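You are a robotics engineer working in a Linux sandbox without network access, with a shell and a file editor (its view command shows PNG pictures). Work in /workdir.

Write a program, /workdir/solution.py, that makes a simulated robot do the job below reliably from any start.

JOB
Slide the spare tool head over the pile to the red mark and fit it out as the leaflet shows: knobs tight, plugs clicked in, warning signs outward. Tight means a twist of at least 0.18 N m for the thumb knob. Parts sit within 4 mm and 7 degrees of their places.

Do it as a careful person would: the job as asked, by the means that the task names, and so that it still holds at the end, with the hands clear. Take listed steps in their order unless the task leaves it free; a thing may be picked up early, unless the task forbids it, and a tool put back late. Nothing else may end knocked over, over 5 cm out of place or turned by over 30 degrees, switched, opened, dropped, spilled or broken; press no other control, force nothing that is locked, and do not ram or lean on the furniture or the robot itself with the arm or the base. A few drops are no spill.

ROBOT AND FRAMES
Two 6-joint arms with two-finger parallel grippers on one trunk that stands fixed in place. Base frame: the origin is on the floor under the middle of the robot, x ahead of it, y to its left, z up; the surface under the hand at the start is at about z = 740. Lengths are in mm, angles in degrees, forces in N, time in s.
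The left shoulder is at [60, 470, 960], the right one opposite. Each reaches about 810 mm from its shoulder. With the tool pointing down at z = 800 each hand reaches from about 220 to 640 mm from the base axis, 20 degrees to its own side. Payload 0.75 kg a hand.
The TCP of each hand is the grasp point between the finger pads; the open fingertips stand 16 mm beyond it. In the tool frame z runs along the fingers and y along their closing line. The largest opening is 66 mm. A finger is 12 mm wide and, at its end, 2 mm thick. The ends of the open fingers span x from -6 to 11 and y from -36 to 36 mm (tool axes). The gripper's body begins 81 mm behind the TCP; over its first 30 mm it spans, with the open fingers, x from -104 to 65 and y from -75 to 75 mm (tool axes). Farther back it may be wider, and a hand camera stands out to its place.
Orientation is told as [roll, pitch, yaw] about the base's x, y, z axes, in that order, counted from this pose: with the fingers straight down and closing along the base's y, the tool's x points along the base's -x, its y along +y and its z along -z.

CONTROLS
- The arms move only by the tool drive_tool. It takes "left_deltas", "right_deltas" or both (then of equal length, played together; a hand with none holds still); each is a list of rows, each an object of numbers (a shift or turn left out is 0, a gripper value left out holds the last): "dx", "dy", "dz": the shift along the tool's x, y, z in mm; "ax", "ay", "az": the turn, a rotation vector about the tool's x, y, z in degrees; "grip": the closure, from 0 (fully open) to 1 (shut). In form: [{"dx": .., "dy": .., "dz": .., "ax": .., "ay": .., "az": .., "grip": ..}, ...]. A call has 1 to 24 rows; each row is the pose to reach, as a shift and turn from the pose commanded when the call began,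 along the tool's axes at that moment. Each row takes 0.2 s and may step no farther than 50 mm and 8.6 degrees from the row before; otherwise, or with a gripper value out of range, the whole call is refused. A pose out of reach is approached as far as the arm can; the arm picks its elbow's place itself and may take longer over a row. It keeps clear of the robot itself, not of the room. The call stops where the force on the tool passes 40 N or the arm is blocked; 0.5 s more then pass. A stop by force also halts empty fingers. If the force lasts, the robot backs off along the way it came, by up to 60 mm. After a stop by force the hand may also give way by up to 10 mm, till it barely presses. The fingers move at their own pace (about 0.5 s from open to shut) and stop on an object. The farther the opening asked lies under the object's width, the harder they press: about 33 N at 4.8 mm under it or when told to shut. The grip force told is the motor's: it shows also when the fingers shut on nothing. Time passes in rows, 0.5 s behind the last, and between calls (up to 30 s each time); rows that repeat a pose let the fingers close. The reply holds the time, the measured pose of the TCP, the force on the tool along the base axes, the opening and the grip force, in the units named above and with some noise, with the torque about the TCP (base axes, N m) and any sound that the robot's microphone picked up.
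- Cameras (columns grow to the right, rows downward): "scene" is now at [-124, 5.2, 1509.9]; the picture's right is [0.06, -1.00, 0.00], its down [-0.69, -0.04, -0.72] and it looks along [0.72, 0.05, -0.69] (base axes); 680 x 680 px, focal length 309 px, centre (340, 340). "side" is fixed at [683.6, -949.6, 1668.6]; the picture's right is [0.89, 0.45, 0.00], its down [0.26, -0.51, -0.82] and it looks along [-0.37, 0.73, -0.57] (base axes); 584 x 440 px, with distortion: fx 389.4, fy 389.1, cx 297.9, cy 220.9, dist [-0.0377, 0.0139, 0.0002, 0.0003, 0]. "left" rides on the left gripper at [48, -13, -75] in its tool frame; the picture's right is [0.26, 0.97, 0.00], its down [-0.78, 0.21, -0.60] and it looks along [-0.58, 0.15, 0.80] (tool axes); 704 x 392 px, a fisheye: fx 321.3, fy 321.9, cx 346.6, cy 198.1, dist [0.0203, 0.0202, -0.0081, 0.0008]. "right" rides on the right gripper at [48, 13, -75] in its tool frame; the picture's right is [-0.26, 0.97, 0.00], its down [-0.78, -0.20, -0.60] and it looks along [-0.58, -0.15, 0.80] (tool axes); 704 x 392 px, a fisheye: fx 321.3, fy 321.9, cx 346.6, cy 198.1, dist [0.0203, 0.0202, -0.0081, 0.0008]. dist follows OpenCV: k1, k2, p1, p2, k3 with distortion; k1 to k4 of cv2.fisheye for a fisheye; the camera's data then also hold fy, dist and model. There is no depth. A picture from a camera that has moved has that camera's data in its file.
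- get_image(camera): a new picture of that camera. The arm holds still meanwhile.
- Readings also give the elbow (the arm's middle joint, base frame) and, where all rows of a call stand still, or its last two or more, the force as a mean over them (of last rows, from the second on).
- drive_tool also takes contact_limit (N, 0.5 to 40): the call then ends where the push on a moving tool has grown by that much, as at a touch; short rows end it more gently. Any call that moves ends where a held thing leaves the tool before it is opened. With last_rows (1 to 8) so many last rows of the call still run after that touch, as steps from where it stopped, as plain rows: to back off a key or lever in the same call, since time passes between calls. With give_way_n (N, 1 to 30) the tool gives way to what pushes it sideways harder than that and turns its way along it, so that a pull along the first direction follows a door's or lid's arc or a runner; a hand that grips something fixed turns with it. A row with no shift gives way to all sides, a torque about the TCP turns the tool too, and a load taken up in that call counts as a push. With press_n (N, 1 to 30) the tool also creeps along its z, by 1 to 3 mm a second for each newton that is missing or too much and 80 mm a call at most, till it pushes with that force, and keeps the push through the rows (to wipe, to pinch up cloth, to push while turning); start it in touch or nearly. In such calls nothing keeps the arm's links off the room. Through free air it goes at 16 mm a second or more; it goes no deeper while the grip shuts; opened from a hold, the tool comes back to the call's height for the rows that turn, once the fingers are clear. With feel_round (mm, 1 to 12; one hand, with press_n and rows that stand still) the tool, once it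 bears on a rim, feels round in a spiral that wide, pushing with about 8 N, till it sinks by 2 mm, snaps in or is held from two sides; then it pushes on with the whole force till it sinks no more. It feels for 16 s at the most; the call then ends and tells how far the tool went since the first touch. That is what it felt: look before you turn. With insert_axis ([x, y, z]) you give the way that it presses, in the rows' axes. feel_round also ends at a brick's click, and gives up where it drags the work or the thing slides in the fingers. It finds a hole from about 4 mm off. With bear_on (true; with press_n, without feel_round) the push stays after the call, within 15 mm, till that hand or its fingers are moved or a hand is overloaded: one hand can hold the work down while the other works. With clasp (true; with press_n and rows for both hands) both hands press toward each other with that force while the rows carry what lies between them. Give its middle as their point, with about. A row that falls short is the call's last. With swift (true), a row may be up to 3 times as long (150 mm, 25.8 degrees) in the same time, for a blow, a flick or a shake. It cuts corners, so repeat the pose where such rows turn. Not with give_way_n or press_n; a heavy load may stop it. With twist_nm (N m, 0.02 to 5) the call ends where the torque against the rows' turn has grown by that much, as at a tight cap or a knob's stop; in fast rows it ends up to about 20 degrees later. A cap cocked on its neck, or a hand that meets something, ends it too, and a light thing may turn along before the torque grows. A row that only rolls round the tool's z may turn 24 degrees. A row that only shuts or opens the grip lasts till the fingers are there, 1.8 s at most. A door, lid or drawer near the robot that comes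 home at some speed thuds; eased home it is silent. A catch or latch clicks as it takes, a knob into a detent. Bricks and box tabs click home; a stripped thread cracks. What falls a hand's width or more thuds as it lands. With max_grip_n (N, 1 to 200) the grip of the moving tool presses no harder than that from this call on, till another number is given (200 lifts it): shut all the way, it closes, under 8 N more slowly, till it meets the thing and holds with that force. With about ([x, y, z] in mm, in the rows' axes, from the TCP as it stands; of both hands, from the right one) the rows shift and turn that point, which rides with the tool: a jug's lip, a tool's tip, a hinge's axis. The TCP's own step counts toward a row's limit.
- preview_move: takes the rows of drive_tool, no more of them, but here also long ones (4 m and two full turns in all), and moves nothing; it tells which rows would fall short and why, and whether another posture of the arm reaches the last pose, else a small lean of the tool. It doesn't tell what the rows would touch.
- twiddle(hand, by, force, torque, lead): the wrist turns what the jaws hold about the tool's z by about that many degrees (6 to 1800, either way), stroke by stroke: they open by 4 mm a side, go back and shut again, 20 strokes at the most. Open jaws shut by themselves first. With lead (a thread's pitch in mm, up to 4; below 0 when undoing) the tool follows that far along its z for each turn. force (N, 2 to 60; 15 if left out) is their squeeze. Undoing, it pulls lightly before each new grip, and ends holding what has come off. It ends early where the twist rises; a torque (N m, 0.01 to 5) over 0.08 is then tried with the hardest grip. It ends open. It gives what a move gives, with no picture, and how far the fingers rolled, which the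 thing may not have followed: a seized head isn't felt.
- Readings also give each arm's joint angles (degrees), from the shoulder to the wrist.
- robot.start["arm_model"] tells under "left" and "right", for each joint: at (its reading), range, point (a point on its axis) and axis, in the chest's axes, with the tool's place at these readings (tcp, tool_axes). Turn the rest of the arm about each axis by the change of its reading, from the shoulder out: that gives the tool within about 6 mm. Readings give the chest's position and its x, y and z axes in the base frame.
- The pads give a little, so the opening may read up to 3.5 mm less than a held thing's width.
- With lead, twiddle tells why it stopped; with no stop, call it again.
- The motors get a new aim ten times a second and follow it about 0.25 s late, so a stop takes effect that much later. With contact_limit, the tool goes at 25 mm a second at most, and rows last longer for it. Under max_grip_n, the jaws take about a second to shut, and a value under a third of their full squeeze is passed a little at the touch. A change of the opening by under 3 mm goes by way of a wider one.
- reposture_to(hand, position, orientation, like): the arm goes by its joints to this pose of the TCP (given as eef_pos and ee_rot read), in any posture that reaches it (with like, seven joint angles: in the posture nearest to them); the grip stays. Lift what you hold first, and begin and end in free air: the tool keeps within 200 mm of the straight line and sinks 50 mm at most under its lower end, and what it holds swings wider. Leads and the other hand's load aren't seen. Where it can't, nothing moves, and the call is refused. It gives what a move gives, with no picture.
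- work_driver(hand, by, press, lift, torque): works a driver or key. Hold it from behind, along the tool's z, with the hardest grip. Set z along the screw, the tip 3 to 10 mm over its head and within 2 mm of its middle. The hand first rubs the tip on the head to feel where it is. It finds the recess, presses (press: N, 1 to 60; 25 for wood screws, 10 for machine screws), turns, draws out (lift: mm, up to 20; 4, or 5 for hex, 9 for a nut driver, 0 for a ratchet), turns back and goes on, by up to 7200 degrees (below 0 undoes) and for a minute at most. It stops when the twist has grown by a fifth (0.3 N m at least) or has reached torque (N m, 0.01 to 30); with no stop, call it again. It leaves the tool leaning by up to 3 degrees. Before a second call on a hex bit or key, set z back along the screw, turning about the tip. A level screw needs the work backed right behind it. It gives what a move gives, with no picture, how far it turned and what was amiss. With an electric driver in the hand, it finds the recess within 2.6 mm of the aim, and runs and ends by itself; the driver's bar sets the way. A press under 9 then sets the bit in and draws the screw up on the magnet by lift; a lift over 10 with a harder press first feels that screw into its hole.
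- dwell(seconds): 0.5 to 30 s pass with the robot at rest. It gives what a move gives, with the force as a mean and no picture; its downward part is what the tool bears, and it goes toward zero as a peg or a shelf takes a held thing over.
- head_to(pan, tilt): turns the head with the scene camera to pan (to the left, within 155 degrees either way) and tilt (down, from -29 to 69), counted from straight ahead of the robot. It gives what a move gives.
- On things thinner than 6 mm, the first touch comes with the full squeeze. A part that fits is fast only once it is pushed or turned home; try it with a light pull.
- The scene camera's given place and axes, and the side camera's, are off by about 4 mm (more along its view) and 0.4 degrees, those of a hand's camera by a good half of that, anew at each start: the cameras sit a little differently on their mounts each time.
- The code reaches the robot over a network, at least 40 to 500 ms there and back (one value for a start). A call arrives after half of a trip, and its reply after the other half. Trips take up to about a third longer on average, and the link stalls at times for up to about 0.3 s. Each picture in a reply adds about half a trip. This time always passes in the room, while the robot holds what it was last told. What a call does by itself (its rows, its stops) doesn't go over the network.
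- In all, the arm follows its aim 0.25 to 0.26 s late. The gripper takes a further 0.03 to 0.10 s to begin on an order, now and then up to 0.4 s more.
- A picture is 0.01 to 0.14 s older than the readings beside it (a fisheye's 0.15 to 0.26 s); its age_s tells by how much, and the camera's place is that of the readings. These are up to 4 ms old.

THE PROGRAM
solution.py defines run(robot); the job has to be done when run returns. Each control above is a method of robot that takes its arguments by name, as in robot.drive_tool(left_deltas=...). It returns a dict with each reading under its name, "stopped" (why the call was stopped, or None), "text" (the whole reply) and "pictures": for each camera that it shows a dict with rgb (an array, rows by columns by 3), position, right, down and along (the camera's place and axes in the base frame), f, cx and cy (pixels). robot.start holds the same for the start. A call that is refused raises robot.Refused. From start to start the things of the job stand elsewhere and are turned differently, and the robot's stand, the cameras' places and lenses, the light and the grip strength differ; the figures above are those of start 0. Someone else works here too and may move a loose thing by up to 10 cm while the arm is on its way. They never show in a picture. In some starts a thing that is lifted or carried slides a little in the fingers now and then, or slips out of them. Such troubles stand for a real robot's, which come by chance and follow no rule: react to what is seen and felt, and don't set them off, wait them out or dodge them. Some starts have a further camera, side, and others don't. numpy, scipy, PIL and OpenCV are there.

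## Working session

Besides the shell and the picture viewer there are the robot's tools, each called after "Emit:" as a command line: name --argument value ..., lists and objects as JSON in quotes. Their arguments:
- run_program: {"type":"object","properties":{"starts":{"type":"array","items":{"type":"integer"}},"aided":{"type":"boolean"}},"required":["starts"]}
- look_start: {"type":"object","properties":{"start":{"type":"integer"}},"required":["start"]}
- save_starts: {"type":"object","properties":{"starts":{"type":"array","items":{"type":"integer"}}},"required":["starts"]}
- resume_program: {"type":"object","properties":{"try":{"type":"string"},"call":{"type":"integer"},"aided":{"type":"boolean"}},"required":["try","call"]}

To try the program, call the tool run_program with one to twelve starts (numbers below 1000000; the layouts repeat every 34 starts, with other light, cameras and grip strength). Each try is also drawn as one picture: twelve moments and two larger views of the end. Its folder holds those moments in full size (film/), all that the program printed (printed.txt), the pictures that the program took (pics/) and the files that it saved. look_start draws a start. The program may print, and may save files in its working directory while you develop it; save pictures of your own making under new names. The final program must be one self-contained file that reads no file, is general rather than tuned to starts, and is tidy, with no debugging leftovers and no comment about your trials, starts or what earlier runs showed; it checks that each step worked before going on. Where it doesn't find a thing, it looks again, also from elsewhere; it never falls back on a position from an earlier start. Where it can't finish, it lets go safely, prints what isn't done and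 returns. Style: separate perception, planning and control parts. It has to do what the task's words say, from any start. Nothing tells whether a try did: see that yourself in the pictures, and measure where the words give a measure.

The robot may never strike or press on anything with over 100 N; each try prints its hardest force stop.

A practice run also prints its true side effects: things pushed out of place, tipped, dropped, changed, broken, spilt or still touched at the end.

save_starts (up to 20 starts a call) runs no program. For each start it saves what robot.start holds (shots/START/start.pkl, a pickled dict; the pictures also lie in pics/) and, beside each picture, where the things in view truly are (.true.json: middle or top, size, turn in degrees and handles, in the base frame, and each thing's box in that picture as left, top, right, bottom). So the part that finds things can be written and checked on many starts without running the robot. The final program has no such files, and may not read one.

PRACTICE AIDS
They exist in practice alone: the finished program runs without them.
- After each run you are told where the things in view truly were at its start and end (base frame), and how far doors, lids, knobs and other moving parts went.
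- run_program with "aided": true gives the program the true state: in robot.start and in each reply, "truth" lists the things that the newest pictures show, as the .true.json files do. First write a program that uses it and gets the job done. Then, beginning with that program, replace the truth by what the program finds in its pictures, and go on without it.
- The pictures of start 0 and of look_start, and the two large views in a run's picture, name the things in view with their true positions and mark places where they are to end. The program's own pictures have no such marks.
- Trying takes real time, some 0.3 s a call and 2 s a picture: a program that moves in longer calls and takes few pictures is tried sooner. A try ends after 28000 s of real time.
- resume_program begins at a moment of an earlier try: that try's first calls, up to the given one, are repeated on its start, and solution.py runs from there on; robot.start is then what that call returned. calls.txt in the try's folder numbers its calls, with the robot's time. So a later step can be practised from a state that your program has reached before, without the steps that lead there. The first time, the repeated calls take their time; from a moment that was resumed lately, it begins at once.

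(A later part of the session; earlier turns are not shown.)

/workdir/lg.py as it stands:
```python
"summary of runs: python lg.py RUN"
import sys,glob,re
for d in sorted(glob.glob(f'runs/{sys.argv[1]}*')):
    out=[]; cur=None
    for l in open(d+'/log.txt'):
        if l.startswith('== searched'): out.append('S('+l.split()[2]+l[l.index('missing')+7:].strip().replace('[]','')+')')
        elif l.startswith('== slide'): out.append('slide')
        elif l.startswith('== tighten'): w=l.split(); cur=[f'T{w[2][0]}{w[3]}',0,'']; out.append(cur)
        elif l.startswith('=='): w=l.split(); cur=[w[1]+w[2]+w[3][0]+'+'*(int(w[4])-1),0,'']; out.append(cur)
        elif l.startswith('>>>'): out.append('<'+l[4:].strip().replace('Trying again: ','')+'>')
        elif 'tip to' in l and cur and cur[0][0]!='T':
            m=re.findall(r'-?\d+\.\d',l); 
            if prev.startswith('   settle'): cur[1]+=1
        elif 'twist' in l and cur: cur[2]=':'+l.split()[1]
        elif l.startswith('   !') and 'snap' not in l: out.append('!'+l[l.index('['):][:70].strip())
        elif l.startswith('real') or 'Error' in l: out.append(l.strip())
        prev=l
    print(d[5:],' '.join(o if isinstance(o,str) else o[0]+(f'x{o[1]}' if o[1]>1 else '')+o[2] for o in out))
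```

Emit:
run_program --starts '[3,10,13,15]' --aided true

```text
start 3: the program ran to its end; ended at 316 s after 151 calls; force stops 0; side effects: none; picture: runs/029_start3/film.png
truly, at the start (base frame, mm): lifting sucker middle [617.0, 461.0, 777.0], turned 50.0 degrees; forwarding sucker middle [361.0, 309.0, 777.0], turned -110.0 degrees; sheet separator middle [550.0, -385.0, 774.0], turned 166.0 degrees; rear guide middle [495.0, -190.0, 777.0], turned -90.0 degrees; lifting sucker middle [349.0, 248.0, 777.0], turned 58.0 degrees; forwarding sucker middle [300.0, 419.0, 777.0], turned 42.0 degrees; sheet separator middle [615.0, -229.0, 774.0], turned 45.0 degrees; rear guide middle [495.0, -280.0, 777.0], turned -90.0 degrees; sucker guard middle [565.0, -235.0, 764.0], turned -90.0 degrees; blower nozzle middle [718.0, 262.0, 763.0], turned 41.0 degrees; thumb knob middle [375.0, -34.0, 754.0], turned -107.0 degrees; blower nozzle middle [662.0, 303.0, 763.0], turned -125.0 degrees; thumb knob middle [336.0, -92.0, 754.0], turned -98.0 degrees; vacuum valve middle [289.0, 121.0, 761.0], turned -164.0 degrees; spare tool head middle [489.0, 121.0, 836.0], slid to 0.0 (shut 0.0, open 40.0); leaflet middle [768.0, 8.0, 873.0], turned -92.0 degrees
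truly, at the end (base frame, mm): lifting sucker middle [617.0, 461.0, 777.0], turned 50.0 degrees; forwarding sucker middle [361.0, 309.0, 777.0], turned -110.0 degrees; sheet separator middle [415.0, -6.0, 809.0], turned -90.0 degrees; rear guide middle [495.0, -190.0, 777.0], turned -90.0 degrees; lifting sucker middle [349.0, 248.0, 777.0], turned 58.0 degrees; forwarding sucker middle [300.0, 419.0, 777.0], turned 42.0 degrees; sheet separator middle [415.0, 166.0, 809.0], turned -90.0 degrees; rear guide middle [495.0, -280.0, 777.0], turned -90.0 degrees; sucker guard middle [565.0, -235.0, 764.0], turned -90.0 degrees; blower nozzle middle [718.0, 262.0, 763.0], turned 41.0 degrees; thumb knob middle [375.0, -34.0, 754.0], turned -107.0 degrees; blower nozzle middle [662.0, 303.0, 763.0], turned -125.0 degrees; thumb knob middle [336.0, -92.0, 754.0], turned -98.0 degrees; vacuum valve middle [289.0, 121.0, 761.0], turned -164.0 degrees
truly, parts that move: spare tool head slides from 0 (shut) to 40 (open) mm: 0 at the start, 0 to 39.8 on the way, 39.8 at the end
Trying again: the sheet separator sits badly.
Not done: 1 x sheet separator not fitted; 2 x thumb knob not fitted; 2 x lifting sucker not fitted; 2 x forwarding sucker not fitted; 1 x vacuum valve not fitted; 2 x blower nozzle not fitted; 1 x sucker guard not fitted; 2 x rear guide not fitted.

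start 10: the program ran to its end; ended at 265 s after 138 calls; force stops 0; side effects: none; picture: runs/029_start10/film.png
truly, at the start (base frame, mm): lifting sucker middle [322.0, 340.0, 777.0], turned 90.0 degrees; forwarding sucker middle [534.0, 221.0, 777.0], turned 113.0 degrees; sheet separator middle [514.0, -511.0, 774.0], turned 38.0 degrees; rear guide middle [495.0, -290.0, 777.0], turned -90.0 degrees; lifting sucker middle [332.0, 148.0, 777.0], turned -138.0 degrees; forwarding sucker middle [455.0, 494.0, 777.0], turned 134.0 degrees; sheet separator middle [333.0, -161.0, 774.0], turned -176.0 degrees; rear guide middle [495.0, -380.0, 777.0], turned -90.0 degrees; sucker guard middle [565.0, -335.0, 764.0], turned -90.0 degrees; blower nozzle middle [291.0, 268.0, 763.0], turned -2.0 degrees; thumb knob middle [640.0, -373.0, 754.0], turned -20.0 degrees; blower nozzle middle [391.0, 182.0, 763.0], turned -4.0 degrees; thumb knob middle [396.0, -297.0, 754.0], turned 36.0 degrees; vacuum valve middle [330.0, -21.0, 761.0], turned -146.0 degrees; spare tool head middle [489.0, 21.0, 836.0], slid to 0.0 (shut 0.0, open 40.0)
truly, at the end (base frame, mm): lifting sucker middle [322.0, 340.0, 777.0], turned 90.0 degrees; forwarding sucker middle [534.0, 221.0, 777.0], turned 113.0 degrees; sheet separator middle [414.0, -105.0, 809.0], turned -93.0 degrees; rear guide middle [495.0, -290.0, 777.0], turned -90.0 degrees; lifting sucker middle [332.0, 148.0, 777.0], turned -138.0 degrees; forwarding sucker middle [455.0, 494.0, 777.0], turned 134.0 degrees; sheet separator middle [414.0, 68.0, 809.0], turned -97.0 degrees; rear guide middle [495.0, -380.0, 777.0], turned -90.0 degrees; sucker guard middle [565.0, -335.0, 764.0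], turned -90.0 degrees; blower nozzle middle [291.0, 268.0, 763.0], turned -2.0 degrees; thumb knob middle [640.0, -373.0, 754.0], turned -20.0 degrees; blower nozzle middle [391.0, 182.0, 763.0], turned -4.0 degrees; thumb knob middle [396.0, -297.0, 754.0], turned 36.0 degrees; vacuum valve middle [330.0, -21.0, 761.0], turned -146.0 degrees
truly, parts that move: spare tool head slides from 0 (shut) to 40 (open) mm: 0 at the start, 0 to 40.1 on the way, 40 at the end
Trying again: the sheet separator sits badly.
Not done: 1 x sheet separator not fitted; 2 x thumb knob not fitted; 2 x lifting sucker not fitted; 2 x forwarding sucker not fitted; 1 x vacuum valve not fitted; 2 x blower nozzle not fitted; 1 x sucker guard not fitted; 2 x rear guide not fitted.

start 13: the program ran to its end; ended at 196 s after 125 calls; force stops 0; side effects: none; picture: runs/029_start13/film.png
truly, at the start (base frame, mm): lifting sucker middle [293.0, 377.0, 777.0], turned -53.0 degrees; forwarding sucker middle [395.0, 427.0, 777.0], turned 111.0 degrees; sheet separator middle [339.0, -30.0, 774.0], turned -162.0 degrees; rear guide middle [495.0, -340.0, 777.0], turned -90.0 degrees; lifting sucker middle [555.0, 176.0, 777.0], turned -51.0 degrees; forwarding sucker middle [351.0, 156.0, 777.0], turned 172.0 degrees; sheet separator middle [355.0, -292.0, 774.0], turned -175.0 degrees; rear guide middle [495.0, -430.0, 777.0], turned -90.0 degrees; sucker guard middle [565.0, -385.0, 764.0], turned -90.0 degrees; blower nozzle middle [331.0, 61.0, 763.0], turned 52.0 degrees; thumb knob middle [326.0, -423.0, 754.0], turned 65.0 degrees; blower nozzle middle [352.0, 102.0, 763.0], turned 162.0 degrees; thumb knob middle [341.0, -549.0, 754.0], turned 169.0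 degrees; vacuum valve middle [608.0, 186.0, 761.0], turned -127.0 degrees; spare tool head middle [489.0, -29.0, 836.0], slid to 0.0 (shut 0.0, open 40.0)
truly, at the end (base frame, mm): lifting sucker middle [293.0, 377.0, 777.0], turned -53.0 degrees; forwarding sucker middle [395.0, 427.0, 777.0], turned 111.0 degrees; sheet separator middle [415.0, 16.0, 809.0], turned -90.0 degrees; rear guide middle [495.0, -340.0, 777.0], turned -90.0 degrees; lifting sucker middle [555.0, 176.0, 777.0], turned -51.0 degrees; forwarding sucker middle [351.0, 156.0, 777.0], turned 172.0 degrees; sheet separator middle [415.0, -157.0, 809.0], turned -90.0 degrees; rear guide middle [495.0, -430.0, 777.0], turned -90.0 degrees; sucker guard middle [565.0, -385.0, 764.0], turned -90.0 degrees; blower nozzle middle [331.0, 61.0, 763.0], turned 52.0 degrees; thumb knob middle [326.0, -423.0, 754.0], turned 65.0 degrees; blower nozzle middle [352.0, 102.0, 763.0], turned 162.0 degrees; thumb knob middle [341.0, -549.0, 754.0], turned 169.0 degrees; vacuum valve middle [608.0, 186.0, 761.0], turned -127.0 degrees; spare tool head middle [489.0, -69.0, 836.0], slid to 39.9 (shut 0.0, open 40.0)
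truly, parts that move: spare tool head slides from 0 (shut) to 40 (open) mm: 0 at the start, 0 to 39.9 on the way, 39.9 at the end

start 15: the program ran to its end; ended at 200 s after 132 calls; force stops 0; side effects: none; picture: runs/029_start15/film.png
truly, at the start (base frame, mm): lifting sucker middle [628.0, 290.0, 777.0], turned -18.0 degrees; forwarding sucker middle [305.0, 275.0, 777.0], turned 115.0 degrees; sheet separator middle [347.0, -92.0, 774.0], turned 155.0 degrees; rear guide middle [495.0, -390.0, 777.0], turned -90.0 degrees; lifting sucker middle [489.0, 124.0, 777.0], turned -51.0 degrees; forwarding sucker middle [313.0, -21.0, 777.0], turned -160.0 degrees; sheet separator middle [605.0, -334.0, 774.0], turned -135.0 degrees; rear guide middle [495.0, -480.0, 777.0], turned -90.0 degrees; sucker guard middle [565.0, -435.0, 764.0], turned -90.0 degrees; blower nozzle middle [307.0, 77.0, 763.0], turned -71.0 degrees; thumb knob middle [353.0, -541.0, 754.0], turned -180.0 degrees; blower nozzle middle [385.0, 386.0, 763.0], turned 94.0 degrees; thumb knob middle [333.0, -252.0, 754.0], turned -44.0 degrees; vacuum valve middle [319.0, 117.0, 761.0], turned -10.0 degrees; spare tool head middle [489.0, -79.0, 836.0], slid to 0.0 (shut 0.0, open 40.0)
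truly, at the end (base frame, mm): lifting sucker middle [628.0, 290.0, 777.0], turned -18.0 degrees; forwarding sucker middle [305.0, 275.0, 777.0], turned 115.0 degrees; sheet separator middle [415.0, -205.0, 809.0], turned -90.0 degrees; rear guide middle [495.0, -390.0, 777.0], turned -90.0 degrees; lifting sucker middle [489.0, 124.0, 777.0], turned -51.0 degrees; forwarding sucker middle [313.0, -21.0, 777.0], turned -160.0 degrees; sheet separator middle [415.0, -33.0, 809.0], turned -90.0 degrees; rear guide middle [495.0, -480.0, 777.0], turned -90.0 degrees; sucker guard middle [565.0, -435.0, 764.0], turned -90.0 degrees; blower nozzle middle [307.0, 77.0, 763.0], turned -71.0 degrees; thumb knob middle [353.0, -541.0, 754.0], turned -180.0 degrees; blower nozzle middle [385.0, 386.0, 763.0], turned 94.0 degrees; thumb knob middle [333.0, -252.0, 754.0], turned -44.0 degrees; vacuum valve middle [319.0, 117.0, 761.0], turned -10.0 degrees; spare tool head middle [489.0, -119.0, 836.0], slid to 40.0 (shut 0.0, open 40.0)
truly, parts that move: spare tool head slides from 0 (shut) to 40 (open) mm: 0 at the start, 0 to 40.1 on the way, 40 at the end
```

```bash
cd /workdir; python lg.py 029
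```

```text
029_start10 S(26) slide ss0r ss1l <the sheet separator sits badly.> <Not done: 1 x sheet separator not fitted; 2 x thumb knob not fitted; 2 x lifting sucker not fitted; 2 x forwarding sucker not fitted; 1 x vacuum valve not fitted; 2 x blower nozzle not fitted; 1 x sucker guard not fitted; 2 x rear guide not fitted.> real time 198 robot 265.2
029_start13 S(26) slide ss1l ss0r tk0r TypeError: can't multiply sequence by non-int of type 'numpy.bool' real time 167 robot 195.5
029_start15 S(26) slide ss1r ss0r tk0r TypeError: can't multiply sequence by non-int of type 'numpy.bool' real time 174 robot 199.8
029_start3 S(26) slide ss0r <the sheet separator sits badly.> ss1r+ ss1l <Not done: 1 x sheet separator not fitted; 2 x thumb knob not fitted; 2 x lifting sucker not fitted; 2 x forwarding sucker not fitted; 1 x vacuum valve not fitted; 2 x blower nozzle not fitted; 1 x sucker guard not fitted; 2 x rear guide not fitted.> real time 224 robot 315.8
```

```bash
cd /workdir && wc -l src/* && python lg.py 029 | cut -c1-400
```

```text
    14 src/00_head.py
   252 src/10_geometry.py
    76 src/15_linkage.py
    51 src/20_models.py
    71 src/22_fixture.py
   129 src/24_parts.py
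    76 src/30_bench.py
   222 src/40_camera.py
   137 src/42_calibration.py
    68 src/44_parts_seen.py
   133 src/46_search.py
   324 src/50_planning.py
   201 src/60_arm.py
   287 src/70_hand.py
   234 src/80_job.py
  2275 total
029_start10 S(26) slide ss0r ss1l <the sheet separator sits badly.> <Not done: 1 x sheet separator not fitted; 2 x thumb knob not fitted; 2 x lifting sucker not fitted; 2 x forwarding sucker not fitted; 1 x vacuum valve not fitted; 2 x blower nozzle not fitted; 1 x sucker guard not fitted; 2 x rear guide not fitted.> real time 198 robot 265.2
029_start13 S(26) slide ss1l ss0r tk0r TypeError: can't multiply sequence by non-int of type 'numpy.bool' real time 167 robot 195.5
029_start15 S(26) slide ss1r ss0r tk0r TypeError: can't multiply sequence by non-int of type 'numpy.bool' real time 174 robot 199.8
029_start3 S(26) slide ss0r <the sheet separator sits badly.> ss1r+ ss1l <Not done: 1 x sheet separator not fitted; 2 x thumb knob not fitted; 2 x lifting sucker not fitted; 2 x forwarding sucker not fitted; 1 x vacuum valve not fitted; 2 x blower nozzle not fitted; 1 x sucker guard not fitted; 2 x rear guide not fitted.> real time 224 robot 315.8
```

```bash
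cd /workdir && cat src/80_job.py
```

```text
# =============================================================================
# Control: the job
# =============================================================================

class Job:
    """Goes through the leaflet's steps with both hands, one hand at a time."""

    # For a hand's calibration: a point of the head (y outward), azimuth aside, lean and distance.
    GAZES = [((0, 0, 100), 0, 5, 260), ((-20, 90, 100), 35, 0, 220), ((0, -40, 100), -35, 20, 200),
             ((-20, 60, 100), -40, -10, 240), ((10, 0, 100), 40, 25, 170), ((-30, 40, 100), 0, -5, 170)]

    def __init__(self, robot):
        self.bench = Bench(np.eye(4))
        self.hands = {side: Hand(robot, side, self.bench) for side in SIDES}
        self.planners = [hand.planner for hand in self.hands.values()]
        self.busy = None            # the hand that is away from its rest
        self.lookouts, self.cells = {}, None

    def use(self, side):
        hand = self.hands[side]
        if self.busy not in (None, hand):
            self.busy.park()
        self.busy = hand
        return hand

    # -- finding things --------------------------------------------------------------

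    def locate(self):
        """Find the fixture; from then on all poses are in its frame."""
        for hand in self.hands.values():
            hand.anchor(hand.rest)
        for yaw, side in itertools.product((0, -15, 15), self.hands):
            hand = self.hands[side]
            for y, azimuth in ((250, -35), (150, -35), (300, -10), (150, 0), (50, -30)):
                hand.calibration.start_from(np.eye(4))
                hand.travel([pose((380, hand.outward * y, 1040), leaning(hand.outward * azimuth, 0))])
                if find_fixture(hand.picture(), hand.calibration, hand.joints, yaw):
                    self.bench.base, self.busy = hand.calibration.stand, hand
                    return
            hand.calibration.start_from(np.eye(4))
            hand.travel([hand.rest])
        raise Trouble("the spare tool head was not found")

    def calibrate(self, hand):
        """Look at the head from several sides, to learn the arm's errors. Returns the views."""
        views, calibration = [], hand.calibration
        for target, aside, lean, distance in self.GAZES:
            for more in (0, 10, 20):
                tool = hand.planner.gaze(vec(*target) * (1, hand.outward, 1), aside * hand.outward,
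                                         lean + more, distance)
                if hand.planner.can_hover(tool):
                    hand.go(tool)
                    views.append(hand.look())
                    hand.drift = np.eye(4)
                    break
        if sum(view.fit is not None for view in views) < 3:
            raise Trouble(f"the {hand.side} camera did not make out the head")
        calibration.seen_mount = calibration.mount
        for _ in range(2):
            for view in views:
                view.mount = calibration.seen_mount
            changes = [twist_between(calibration.mount, fit_mount(view)[0]) for view in views]
            calibration.seen_mount = nudged(calibration.mount, np.median(changes, 0), calibration.mount[:3, 3])
        self.bench.base = calibration.stand
        self.lookouts[hand.side] = Lookouts(hand.planner, views[-1], self.cells)
        return views

    def overlook(self, side, wishes):
        """Take the view that shows most of the wished cells, and lessen the wishes by it."""
        lookouts = self.lookouts[side]
        number, _ = lookouts.best(wishes)
        hand = self.use(side)
        hand.set_opening(OPENING)
        hand.go(lookouts.tools[number])
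        lookouts.used(number)
        wishes *= 1 - 0.6 * lookouts.shown[number]
        return hand.look()

    def survey(self):
        """Calibrate each hand, overlook the table with it, and find the leaflet and all parts."""
        cells = self.bench.ground(25).reshape(-1, 3) + 20 * UP
        self.cells = cells[(apply(inverse(self.bench.base), cells)[:, 0] < 810)
                           & (LEAFLET.distance(cells - (220, -80, 0)) > 0)]
        survey, wishes = Survey(self.bench), np.ones(len(self.cells), np.float32)
        for side in sorted(SIDES, key=lambda side: side != self.busy.side):
            if self.hands[side] is not self.busy:
                self.hands[side].calibration.start_from(self.bench.base)
            for view in self.calibrate(self.use(side)):
                survey.add(view)
            for _ in range(7):
                survey.add(self.overlook(side, wishes))
        leaflet = survey.leaflet()
        if leaflet is not None:
            self.bench.leaflet = LEAFLET, leaflet
        self.search(survey, wishes)

    def search(self, survey, wishes):
        """Find the parts that are missing, with more and more views."""
        bench = self.bench
        for round_ in range(7):
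            for lying, kind in itertools.product((False, True) if round_ else (False,), KINDS[::-1]):
                if survey.views and bench.missing(kind):
                    known = bench.things() + [bench.leaflet]
                    bench.parts += [Part(kind, where) for where in survey.find(kind, bench.missing(kind), known, lying)]
            if not any(map(bench.missing, KINDS)):
                return
            side = max(SIDES, key=lambda side: self.lookouts[side].best(wishes)[1] * (1.3 if side == self.busy.side else 1))
            for _ in range(3):
                survey.add(self.overlook(side, wishes))

    def search_again(self, part):
        """Forget where a part was, and look for it, first of all near there."""
        self.bench.parts.remove(part)
        for lookouts in self.lookouts.values():
            lookouts.forget()
        distances = np.linalg.norm((self.cells - part.middle)[:, :2], axis=1)
        self.search(Survey(self.bench), np.float32(0.02 + np.exp(-0.5 * (distances / 90) ** 2)))

    # -- checking --------------------------------------------------------------------

    def gazes(self, target):
        """Views of a point of the head from the front, with the nearer hand."""
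        side = min(SIDES, key=lambda side: norm(self.hands[side].calibration.shoulder - target))
        hand = self.use(side)
        hand.set_opening(OPENING)
        ahead = heading(target - hand.calibration.shoulder)
        for aside, lean in ((-ahead, 25), (0, 15), (-ahead / 2, 35), (-1.5 * ahead, 15)):
            tool = hand.planner.gaze(target, aside, lean, 190)
            if hand.planner.can_hover(tool):
                hand.go(tool)
                yield hand.look()

    def check(self, part, views):
        """See that a part sits in its seat. If it is there but sits badly, it counts as loose again."""
        kind, seen = part.kind, None
        for view in views:
            where, fit = fit_seated(view, part, self.bench.things(part))
            if fit.support > SEEN and fit.count > 40:
                miss = twist_between(part.pose, where)
                if norm(miss[:3]) < 2.5 and norm(miss[3:]) < 6:
                    return
                seen = max(seen or (0, None), (fit.support, where), key=lambda pair: pair[0])
        if seen is None:
            raise Lost(part, "is not in its seat")
        part.pose, part.seat, part.fast = seen[1], None, False
        raise Trouble(f"the {kind.name} sits badly")

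    # -- the steps -------------------------------------------------------------------

    def slide_head(self, slack):
        for _ in range(4):
            if abs(self.bench.head_miss) <= slack:
                return
            transfer = plan_slide(self.planners, self.bench.head_miss)
            if transfer.cost == np.inf:
                break
            self.use(transfer.side).slide(transfer.take)
        raise Trouble("the head does not stand at the mark")

    def move(self, part, seat, transfers):
        """Make the first of the transfers: into the seat, or else onto the table."""
        transfer = transfers[0]
        hand = self.use(transfer.side)
        try:
            hand.take(part, transfer)
            if len(transfers) > 1:
                return hand.stand(transfer.place, transfer.put)
            hand.fit(seat, transfer.put)
            self.check(part, itertools.chain([hand.look()], self.gazes(part.middle)))
        except Trouble:
            part.mishaps[hand.side][transfer.grasp] += 1
            if hand.part:
                hand.put_away(transfer.grasp)
            raise

    def advance(self, kind):
        """Do the next thing for the parts of a kind. False when there is nothing more to be done."""
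        slack = [part for part in self.bench.parts if part.kind is KNOB and part.seat is not None and not part.fast]
        if slack:
            stroke = plan_stroke(self.planners, slack[0])
            if stroke.cost == np.inf:
                return False
            self.use(stroke.side).tighten(slack[0], stroke)
            return True
        self.slide_head(2.5)
        plan = plan_step(self.planners, kind)
        if plan:
            self.move(*plan)
        return plan is not None

    def fit_all(self, kind):
        troubles = 0
        while troubles < 8:
            try:
                if not self.advance(kind):
                    return
            except Trouble as trouble:
                print(f"Trying again: {trouble}.")
                troubles += 1
                if isinstance(trouble, Lost):
                    self.search_again(trouble.part)

    def undone(self, kinds=KINDS):
        """What is still to be done, in words."""
        left = [f"{len(self.bench.free_seats(kind))} x {kind.name} not fitted"
                for kind in kinds if self.bench.free_seats(kind)]
        return left + [f"a {part.kind.name} is not fast" for part in self.bench.parts
                       if part.kind in kinds and part.seat is not None and not part.fast
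                       and (part.kind is KNOB or part.kind.clicks)]

    def work(self):
        self.locate()
        self.survey()
        self.slide_head(1.5)
        for step in STEPS:
            for kind in step:
                self.fit_all(kind)
            if self.undone(step):
                return
        self.slide_head(1.8)


def run(robot):
    job = Job(robot)
    try:
        job.work()
    except (Trouble, robot.Refused) as trouble:
        print(f"Stopped: {trouble}.")
    if job.busy:
        job.busy.park()
    undone = job.undone()
    print("Not done: " + "; ".join(undone) + "." if undone else "The head stands at the mark and is fitted out.")
```

```bash
cd /workdir && cat src/70_hand.py src/30_bench.py src/44_parts_seen.py
```

```text
# =============================================================================
# Control: a hand that looks, takes, carries and fits parts
# =============================================================================

SEEN = 0.35                 # the least share of a part's edges that a picture has to bear out
KNOB_SQUEEZE, KNOB_TWIST = 33, 0.45     # N, and the N m that the wrist reads on a tight knob
SEARCH = [0 * UP] * 2 + [radius * rot_z(angle)[:, 0] for radius, count in ((1.0, 6), (2.0, 9))
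                         for angle in np.arange(count) * 360 / count]


class Lost(Trouble):
    """A part is not where it was believed."""

    def __init__(self, part, how):
        super().__init__(f"the {part.kind.name} {how}")
        self.part = part


class Hand(Arm):
    """An arm with its camera and planner, and the part that it holds.

    A place is given as a function that tells its pose, since seats ride with the head.
    """

    def __init__(self, robot, side, bench):
        super().__init__(robot, side)
        self.bench, self.planner = bench, Planner(side, self.calibration, bench)
        self.part, self.hold = None, None       # the held part and its pose in the tool's frame
        self.held_width = 0.0

    # -- looking and moving about ------------------------------------------------

    def look(self):
        """Take a picture, and learn from the fixture in it where the hand and the head truly are."""
        self._follow()
        view, bench = self.picture(), self.bench
        start, doubt = view.pose, self.calibration.doubt(self.joints)
        view.fit = fit_camera(view, bench.fixture(), bench.part_things(), doubt)
        shift = head_shift(view, bench.head, bench.things()[1:])
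        if shift:
            bench.move_head(shift)
            view.pose = start
            view.fit = fit_camera(view, bench.fixture(), bench.part_things(), doubt)
        if view.fit:
            self.calibration.learn(self.joints, view.pose, view.fit.covariance)
            self.drift = view.pose @ inverse(self.calibration.camera(self.joints))
        return view

    def _follow(self):
        if self.part:
            self.part.pose = self.tool @ self.hold

    def drive(self, aims, **options):
        done = super().drive(aims, **options)
        self._follow()
        if self.part and self.width < self.held_width - min(3.0, 0.6 * self.held_width):
            part, self.part = self.part, None
            raise Lost(part, f"slipped out of the {self.side} hand")
        return done

    def go(self, goal):
        """Travel to a pose by a clear way."""
        load = apply(self.hold, self.part.kind.skin) if self.part else None
        route = self.planner.route(self.tool, goal, self.width, self.bench.things(self.part), load)
        if norm(goal[:3, 3] - self.tool[:3, 3]) > 60:
            self.drift = np.eye(4)
        if not self.travel(route):
            raise Trouble(f"the {self.side} hand was stopped on its way")

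    @property
    def rest(self):
        return self.bench.base @ pose((330, self.outward * 500, 1060), leaning(self.outward * 5, 10))

    def park(self):
        if norm(self.tool[:3, 3] - self.rest[:3, 3]) > 40:
            self.go(self.rest)

    def back_off(self, stance):
        """Let go without strain, and draw the open hand away."""
        self.press(0 * UP, 2)
        self.part = None
        self.set_opening(stance.opening)
        self.line(shifted(self.tool, stance.way_out))

    # -- the head ------------------------------------------------------------------

    def slide(self, stance):
        """Take the head's red handle and move it along its rails to the mark."""
        self.set_opening(stance.opening)
        self.go(stance.outside)
        self.look()
        handle = apply(stance.tool, PINCH)
        handle[1] = apply(self.bench.head, HANDLE)[1]
        self.line(shifted(stance.tool, handle - apply(stance.tool, PINCH)))
        self.settle(handle, PINCH, vec(1, 1, 3))
        self.set_opening(0, 20)
        start = apply(self.tool, PINCH)
        self.settle(start + (0, self.bench.head_miss, 0), PINCH, vec(3, 0.4, 3))
        self.bench.move_head((apply(self.tool, PINCH) - start)[1])
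        self.back_off(stance)
        self.look()

    # -- taking ----------------------------------------------------------------------

    def take(self, part, transfer):
        kind, stance = part.kind, transfer.take
        self.set_opening(stance.opening)
        self.go(stance.outside)
        grasp = inverse(part.pose) @ stance.tool
        self._sight(part, 3.0)
        self.line(part.pose @ grasp)
        try:
            self._sight(part, 1.5)
            self.settle(apply(part.pose @ grasp, PINCH), PINCH, vec(0.7, 0.7, 1.2))
            self.set_opening(0, 200)
            if not -4 < self.width - kind.widths[transfer.grasp] < 2:
                raise Lost(part, "was missed by the fingers")
        except Trouble:
            self.back_off(stance)
            raise
        self.part, self.hold = part, centred(inverse(self.tool) @ part.pose, kind, transfer.grasp)
        self.held_width = self.width
        self.glide(LIFT * UP)
        self.watch_hold()

    def _sight(self, part, doubt):
        where, fit = fit_standing(self.look(), part, self.bench.things(part), doubt)
        if fit.support < SEEN:
            raise Lost(part, "is not where it was")
        shift = twist_between(part.pose, where) * (1, 1, 0, 0, 0, 1)
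        part.pose = nudged(part.pose, shift, part.pose[:3, 3])

    def watch_hold(self):
        """See how the part lies between the fingers."""
        hold, fit = fit_held(self.look(), self.part.kind, self.hold, self.bench.things(self.part))
        if fit.support > SEEN:
            self.hold = hold
        self._follow()

    # -- putting ---------------------------------------------------------------------

    def bring(self, place, tool, height):
        """Carry the part till it hangs straight, at a height over its place."""
        kind = self.part.kind
        for _ in range(4):
            goal = shifted(holding(kind, place(), self.hold, tool), height * UP)
            miss = twist_between(self.tool, goal)
            if norm(miss[:3]) > 30:
                self.go(shifted(goal, 6 * UP))
            elif norm(miss[3:]) > 1.2:
                self.line(shifted(goal, 3 * UP))
            else:
                break
            self.watch_hold()

    def tip_miss(self, place):
        """Where the held part's tip is, from where it is to end."""
        tip = self.part.kind.tip
        return apply(self.tool @ self.hold, tip) - apply(place(), tip)

    def shift_tip(self, place, offset, pace=5):
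        return self.glide(offset - self.tip_miss(place), apply(self.hold, self.part.kind.tip), pace)

    def settle_tip(self, place, offset, slack=0.35):
        tip = self.part.kind.tip
        return self.settle(apply(place(), tip) + offset, apply(self.hold, tip), vec(slack, slack, 1.2))

    def stand(self, spot, stance):
        """Stand the part on the table."""
        self.bring(lambda: spot, stance.tool, 6)
        for height in (3.0, 1.0):
            self.settle_tip(lambda: spot, height * UP, 2.0)
        part, self.part = self.part, None
        self.set_opening(stance.opening)
        self.back_off(stance)
        part.pose = pose(part.pose[:3, 3] * (1, 1, 0), aligning(part.pose[:3, 2], UP) @ part.pose[:3, :3])

    def put_away(self, grasp):
        """Raise the held part clear of the head, and stand it on the table."""
        self.glide(max(0.0, PLATE_TOP + 25 - self.part.pose[2, 3]) * UP * (self.part.pose[2, 3] > 20))
        self.watch_hold()
        rest = plan_rest(self.planner, self.part, grasp)
        if rest is None:
            raise Trouble(f"there is no room to put the {self.part.kind.name} down")
        self.stand(*rest)

    def enter(self, place, stance):
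        """Set the part's tip into its hole, or onto its stud. Returns the offset that did it."""
        kind = self.part.kind
        depth = min(6.0, kind.entry - kind.short + 1)

        def before():
            return shifted(place() @ kind.slant, kind.lead_in)

        for attempt, aside in enumerate(SEARCH):
            over = (kind.entry + 3) * UP + aside
            goal = holding(kind, before(), self.hold, stance.tool)
            if attempt == 0 or norm(twist_between(self.tool, goal)[3:]) > 2.5:
                if attempt:
                    self.shift_tip(place, over + kind.lead_in)
                self.bring(before, stance.tool, kind.entry + 4)
            self.settle_tip(place, over)
            self.watch_hold()
            self.settle_tip(place, over)
            self.shift_tip(place, (kind.entry - depth) * UP + aside, pace=2.5)
            self.watch_hold()
            if self.tip_miss(place)[2] < kind.entry - depth / 2:
                return self.tip_miss(place) * (1, 1, 0)
            self.shift_tip(place, over + UP)
        raise Trouble(f"the {kind.name} did not go in")

    def fit(self, seat, stance):
        """Put the held part into one of its seats on the head, and let it go."""
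        part, kind = self.part, self.part.kind

        def place():
            return self.bench.seat(kind, seat)

        self.clicked = False
        aside = self.enter(place, stance)
        while self.tip_miss(place)[2] > kind.short + 1.5 and not self.clicked:
            height = self.tip_miss(place)[2]
            self.shift_tip(place, max(kind.short, height - 15) * UP + aside)
            if self.tip_miss(place)[2] > height - 1:
                break
        if kind.clicks and not self.clicked:
            self.click_in()
        self.back_off(stance)
        part.pose, part.seat, part.fast = shifted(place(), THREAD * UP * (kind is KNOB)), seat, self.clicked

    def click_in(self):
        for force in (6, 12, 18, 24):
            self.press(-force * UP)
            if self.clicked:
                break

    # -- tightening ------------------------------------------------------------------

    def tighten(self, knob, stroke):
        """Turn a knob down its stud, stroke by stroke, till it takes the twist."""
        planned, middle = knob.pose[:3, 3].copy(), len(stroke.tools) // 2

        def path():
            return pose(knob.pose[:3, 3] - planned) @ stroke.tools

        self.set_opening(stroke.OPENING)
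        self.go(shifted(path()[middle], 25 * UP))
        self.look()
        self.line(path()[middle])
        try:
            self.travel(path()[middle::-1], swift=True)
            for _ in range(3 + int(3000 / stroke.sweep)):
                self._sight_knob(knob)
                knob.fast = self._stroke(knob, path(), stroke)
                self.set_opening(stroke.OPENING)
                if knob.fast:
                    return
                self.travel(path()[::-1], swift=True)
            raise Trouble("a thumb knob did not come tight")
        finally:
            self.set_opening(stroke.OPENING)
            self.line(shifted(self.tool, 30 * UP))

    def _sight_knob(self, knob):
        where, fit = fit_seated(self.look(), knob, self.bench.things(knob))
        height = where[2, 3] - self.bench.seat(KNOB, knob.seat)[2, 3]
        if fit.support > SEEN and -1.5 < height < THREAD + 3:
            knob.pose[2, 3] = where[2, 3]

    def _stroke(self, knob, tools, stroke):
        """Grip the knob and turn it along the poses. True once the twist is that of a tight knob."""
        axis = PINCH * (0, 0, 1)
        self.settle(apply(tools[0], axis), axis, vec(0.6, 0.6, 1.2))
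        self.set_opening(0, KNOB_SQUEEZE)
        if abs(self.width - KNOB.widths[0]) > 4.5:
            raise Lost(knob, "is not on its stud")
        room = max(0.0, knob.pose[2, 3] - self.bench.seat(KNOB, knob.seat)[2, 3])
        sinks = np.minimum(np.arange(len(tools)) * stroke.STEP / 360 * KNOB_PITCH, room)
        knob.pose[2, 3] -= sinks[-1]
        helix = [shifted(tool, -sink * UP) for tool, sink in zip(tools, sinks)]
        for some in np.array_split(helix[1:], 1 + len(helix) // (8 if room < 2.5 else 24)):
            self.travel(some, force=-2 * UP)
            if self.twist > KNOB_TWIST and room < 3.5:
                return True
        return False


class Part:
    """One part, with the best belief of its pose."""

    def __init__(self, kind, where):
        self.kind, self.pose = kind, where
        self.seat = None            # the number of its place, once it is fitted
        self.fast = False           # whether it has clicked in, or been turned tight
        self.mishaps = {side: np.zeros(len(kind.grasps)) for side in SIDES}     # by hand and grasp

    @property
    def thing(self):
        return self.kind.body, self.pose

    @property
    def middle(self):
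        return apply(self.pose, self.kind.middle)

    @property
    def shows_yaw(self):
        return not self.kind.round or self.pose[2, 2] < 0.9


class Bench:
    """What is known of the work, in the fixture's frame. A thing is a (body, pose)."""

    def __init__(self, base):
        self.base = base            # the robot's base
        self.head = np.eye(4)
        self.leaflet = LEAFLET_ROOM, np.eye(4)
        self.parts = []

    def fixture(self):
        return [(HEAD, self.head), (FRAME, np.eye(4)), (RACKS, np.eye(4))]

    def part_things(self, *but):
        return [part.thing for part in self.parts if part not in but]

    def things(self, *but):
        return self.fixture() + self.part_things(*but)

    def ground(self, spacing):
        """A grid of points on what a loose part can rest on: the table, the racks and the like."""
        x, y = np.meshgrid(np.arange(*TABLE_XS, spacing), np.arange(*TABLE_YS, spacing), indexing="ij")
        points = np.stack([x, y, 0 * x], -1)
        for body, where in self.fixture():
            for corners in body.hull_corners[:2]:
                low, high = apply(where, [corners.min(0), corners.max(0)])
                points[((points > low) & (points < high))[..., :2].all(-1) & (points[..., 2] < high[2]), 2] = high[2]
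        return points

    def move_head(self, distance):
        """The head has moved along its rails, and the fitted parts with it."""
        self.head = shifted(self.head, (0, distance, 0))
        for part in self.parts:
            if part.seat is not None:
                part.pose = shifted(part.pose, (0, distance, 0))

    @property
    def head_miss(self):
        """What the head has to move along y to stand at the mark."""
        return -TRAVEL - self.head[1, 3]

    def seat(self, kind, number):
        return self.head @ kind.seats[number]

    def loose(self, kind):
        return [part for part in self.parts if part.kind is kind and part.seat is None]

    def missing(self, kind):
        return len(kind.seats) - sum(part.kind is kind for part in self.parts)

    def free_seats(self, kind):
        taken = [part.seat for part in self.parts if part.kind is kind]
        return [number for number in range(len(kind.seats)) if number not in taken]


# =============================================================================
# Perception: the pose of a part that is roughly known
# =============================================================================

def fit_thing(view, thing, screens, freedom, pivot, trials=()):
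    """Fit a body's pose to the view, starting also from the likeliest of some trial twists.

    Returns the pose and its fit.
    """
    body, where = thing
    starts = [where]
    points, tangents = visible_edges(view, [thing], screens)
    if len(trials) and len(points) >= 8:
        motions = np.array([nudged(np.eye(4), twist, pivot) for twist in trials])
        turns = np.swapaxes(motions[:, :3, :3], 1, 2)
        pixels, normals = edge_normals(view, points @ turns + motions[:, None, :3, 3], tangents @ turns)
        scores = edge_agreement(view, pixels, normals, 1.2).mean(1)
        while len(starts) < 4:
            best = scores.argmax()
            starts.append(motions[best] @ where)
            scores[np.linalg.norm(pixels - pixels[best], axis=2).mean(1) < 4] = -1
    found = []
    for start in starts:
        for reaches in ((4, 3, 2), (2, 1.5, 1.5)):
            fit = fit_edges(view, *visible_edges(view, [(body, start)], screens), pivot, freedom, reaches)
            start = fit.motion @ start
        found.append((start, fit))
    merits = [fit.support * min(1.0, fit.count / 60) + 0.06 * (k == 0) for k, (_, fit) in enumerate(found)]
    return found[int(np.argmax(merits))]


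def twist_grid(*axes):
    """All sums of steps along some twists, each given as (twist of one step, steps either way)."""
    ranges = [[k * np.asarray(twist, float) for k in range(-count, count + 1)] for twist, count in axes]
    return np.array([sum(steps) for steps in itertools.product(*ranges)])


def fit_standing(view, part, screens, doubt=3.0):
    """The pose of a part that stands on something, within doubt mm of where it is believed."""
    x, y, _, _, _, yaw = np.eye(6)
    freedom = np.diag([doubt, doubt, 0.4, 0.5, 0.5, 3.0 if part.shows_yaw else 0.01])
    axes = [(x * doubt / 3, 5), (y * doubt / 3, 5)] + [(4 * yaw, 1)] * part.shows_yaw
    return fit_thing(view, part.thing, screens + view.fingers(), freedom, part.middle, twist_grid(*axes))


def fit_held(view, kind, hold, screens):
    """The pose in the tool's frame of a part between the fingers, which may have slid or swung."""
    tool = view.tool
    axes = np.kron(np.eye(2), tool[:3, :3])
    freedom = axes @ np.diag([2, 0.5, 2, 2, 5, 2])
    for slide, swing in ((3, 3), (7, 9)):
        trials = twist_grid((1.2 * axes[:, 0], slide), (1.5 * axes[:, 2], slide), (3 * axes[:, 4], swing))
        where, fit = fit_thing(view, (kind.body, tool @ hold), screens + view.fingers(), freedom,
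                               apply(tool, PINCH), trials)
        if fit.support > 0.5:
            break
    return inverse(tool) @ where, fit


def fit_seated(view, part, screens):
    """The pose of a part in or over its seat."""
    _, _, z, _, _, yaw = np.eye(6)
    freedom = np.diag([0.6, 0.6, 4, 2, 2, 0.01 if part.kind.round else 3.0])
    axes = [(1.5 * z, 8)] + [(4 * yaw, 2)] * (not part.kind.round)
    pivot = apply(part.pose, part.kind.tip)
    return fit_thing(view, part.thing, screens + view.fingers(), freedom, pivot, twist_grid(*axes))
```

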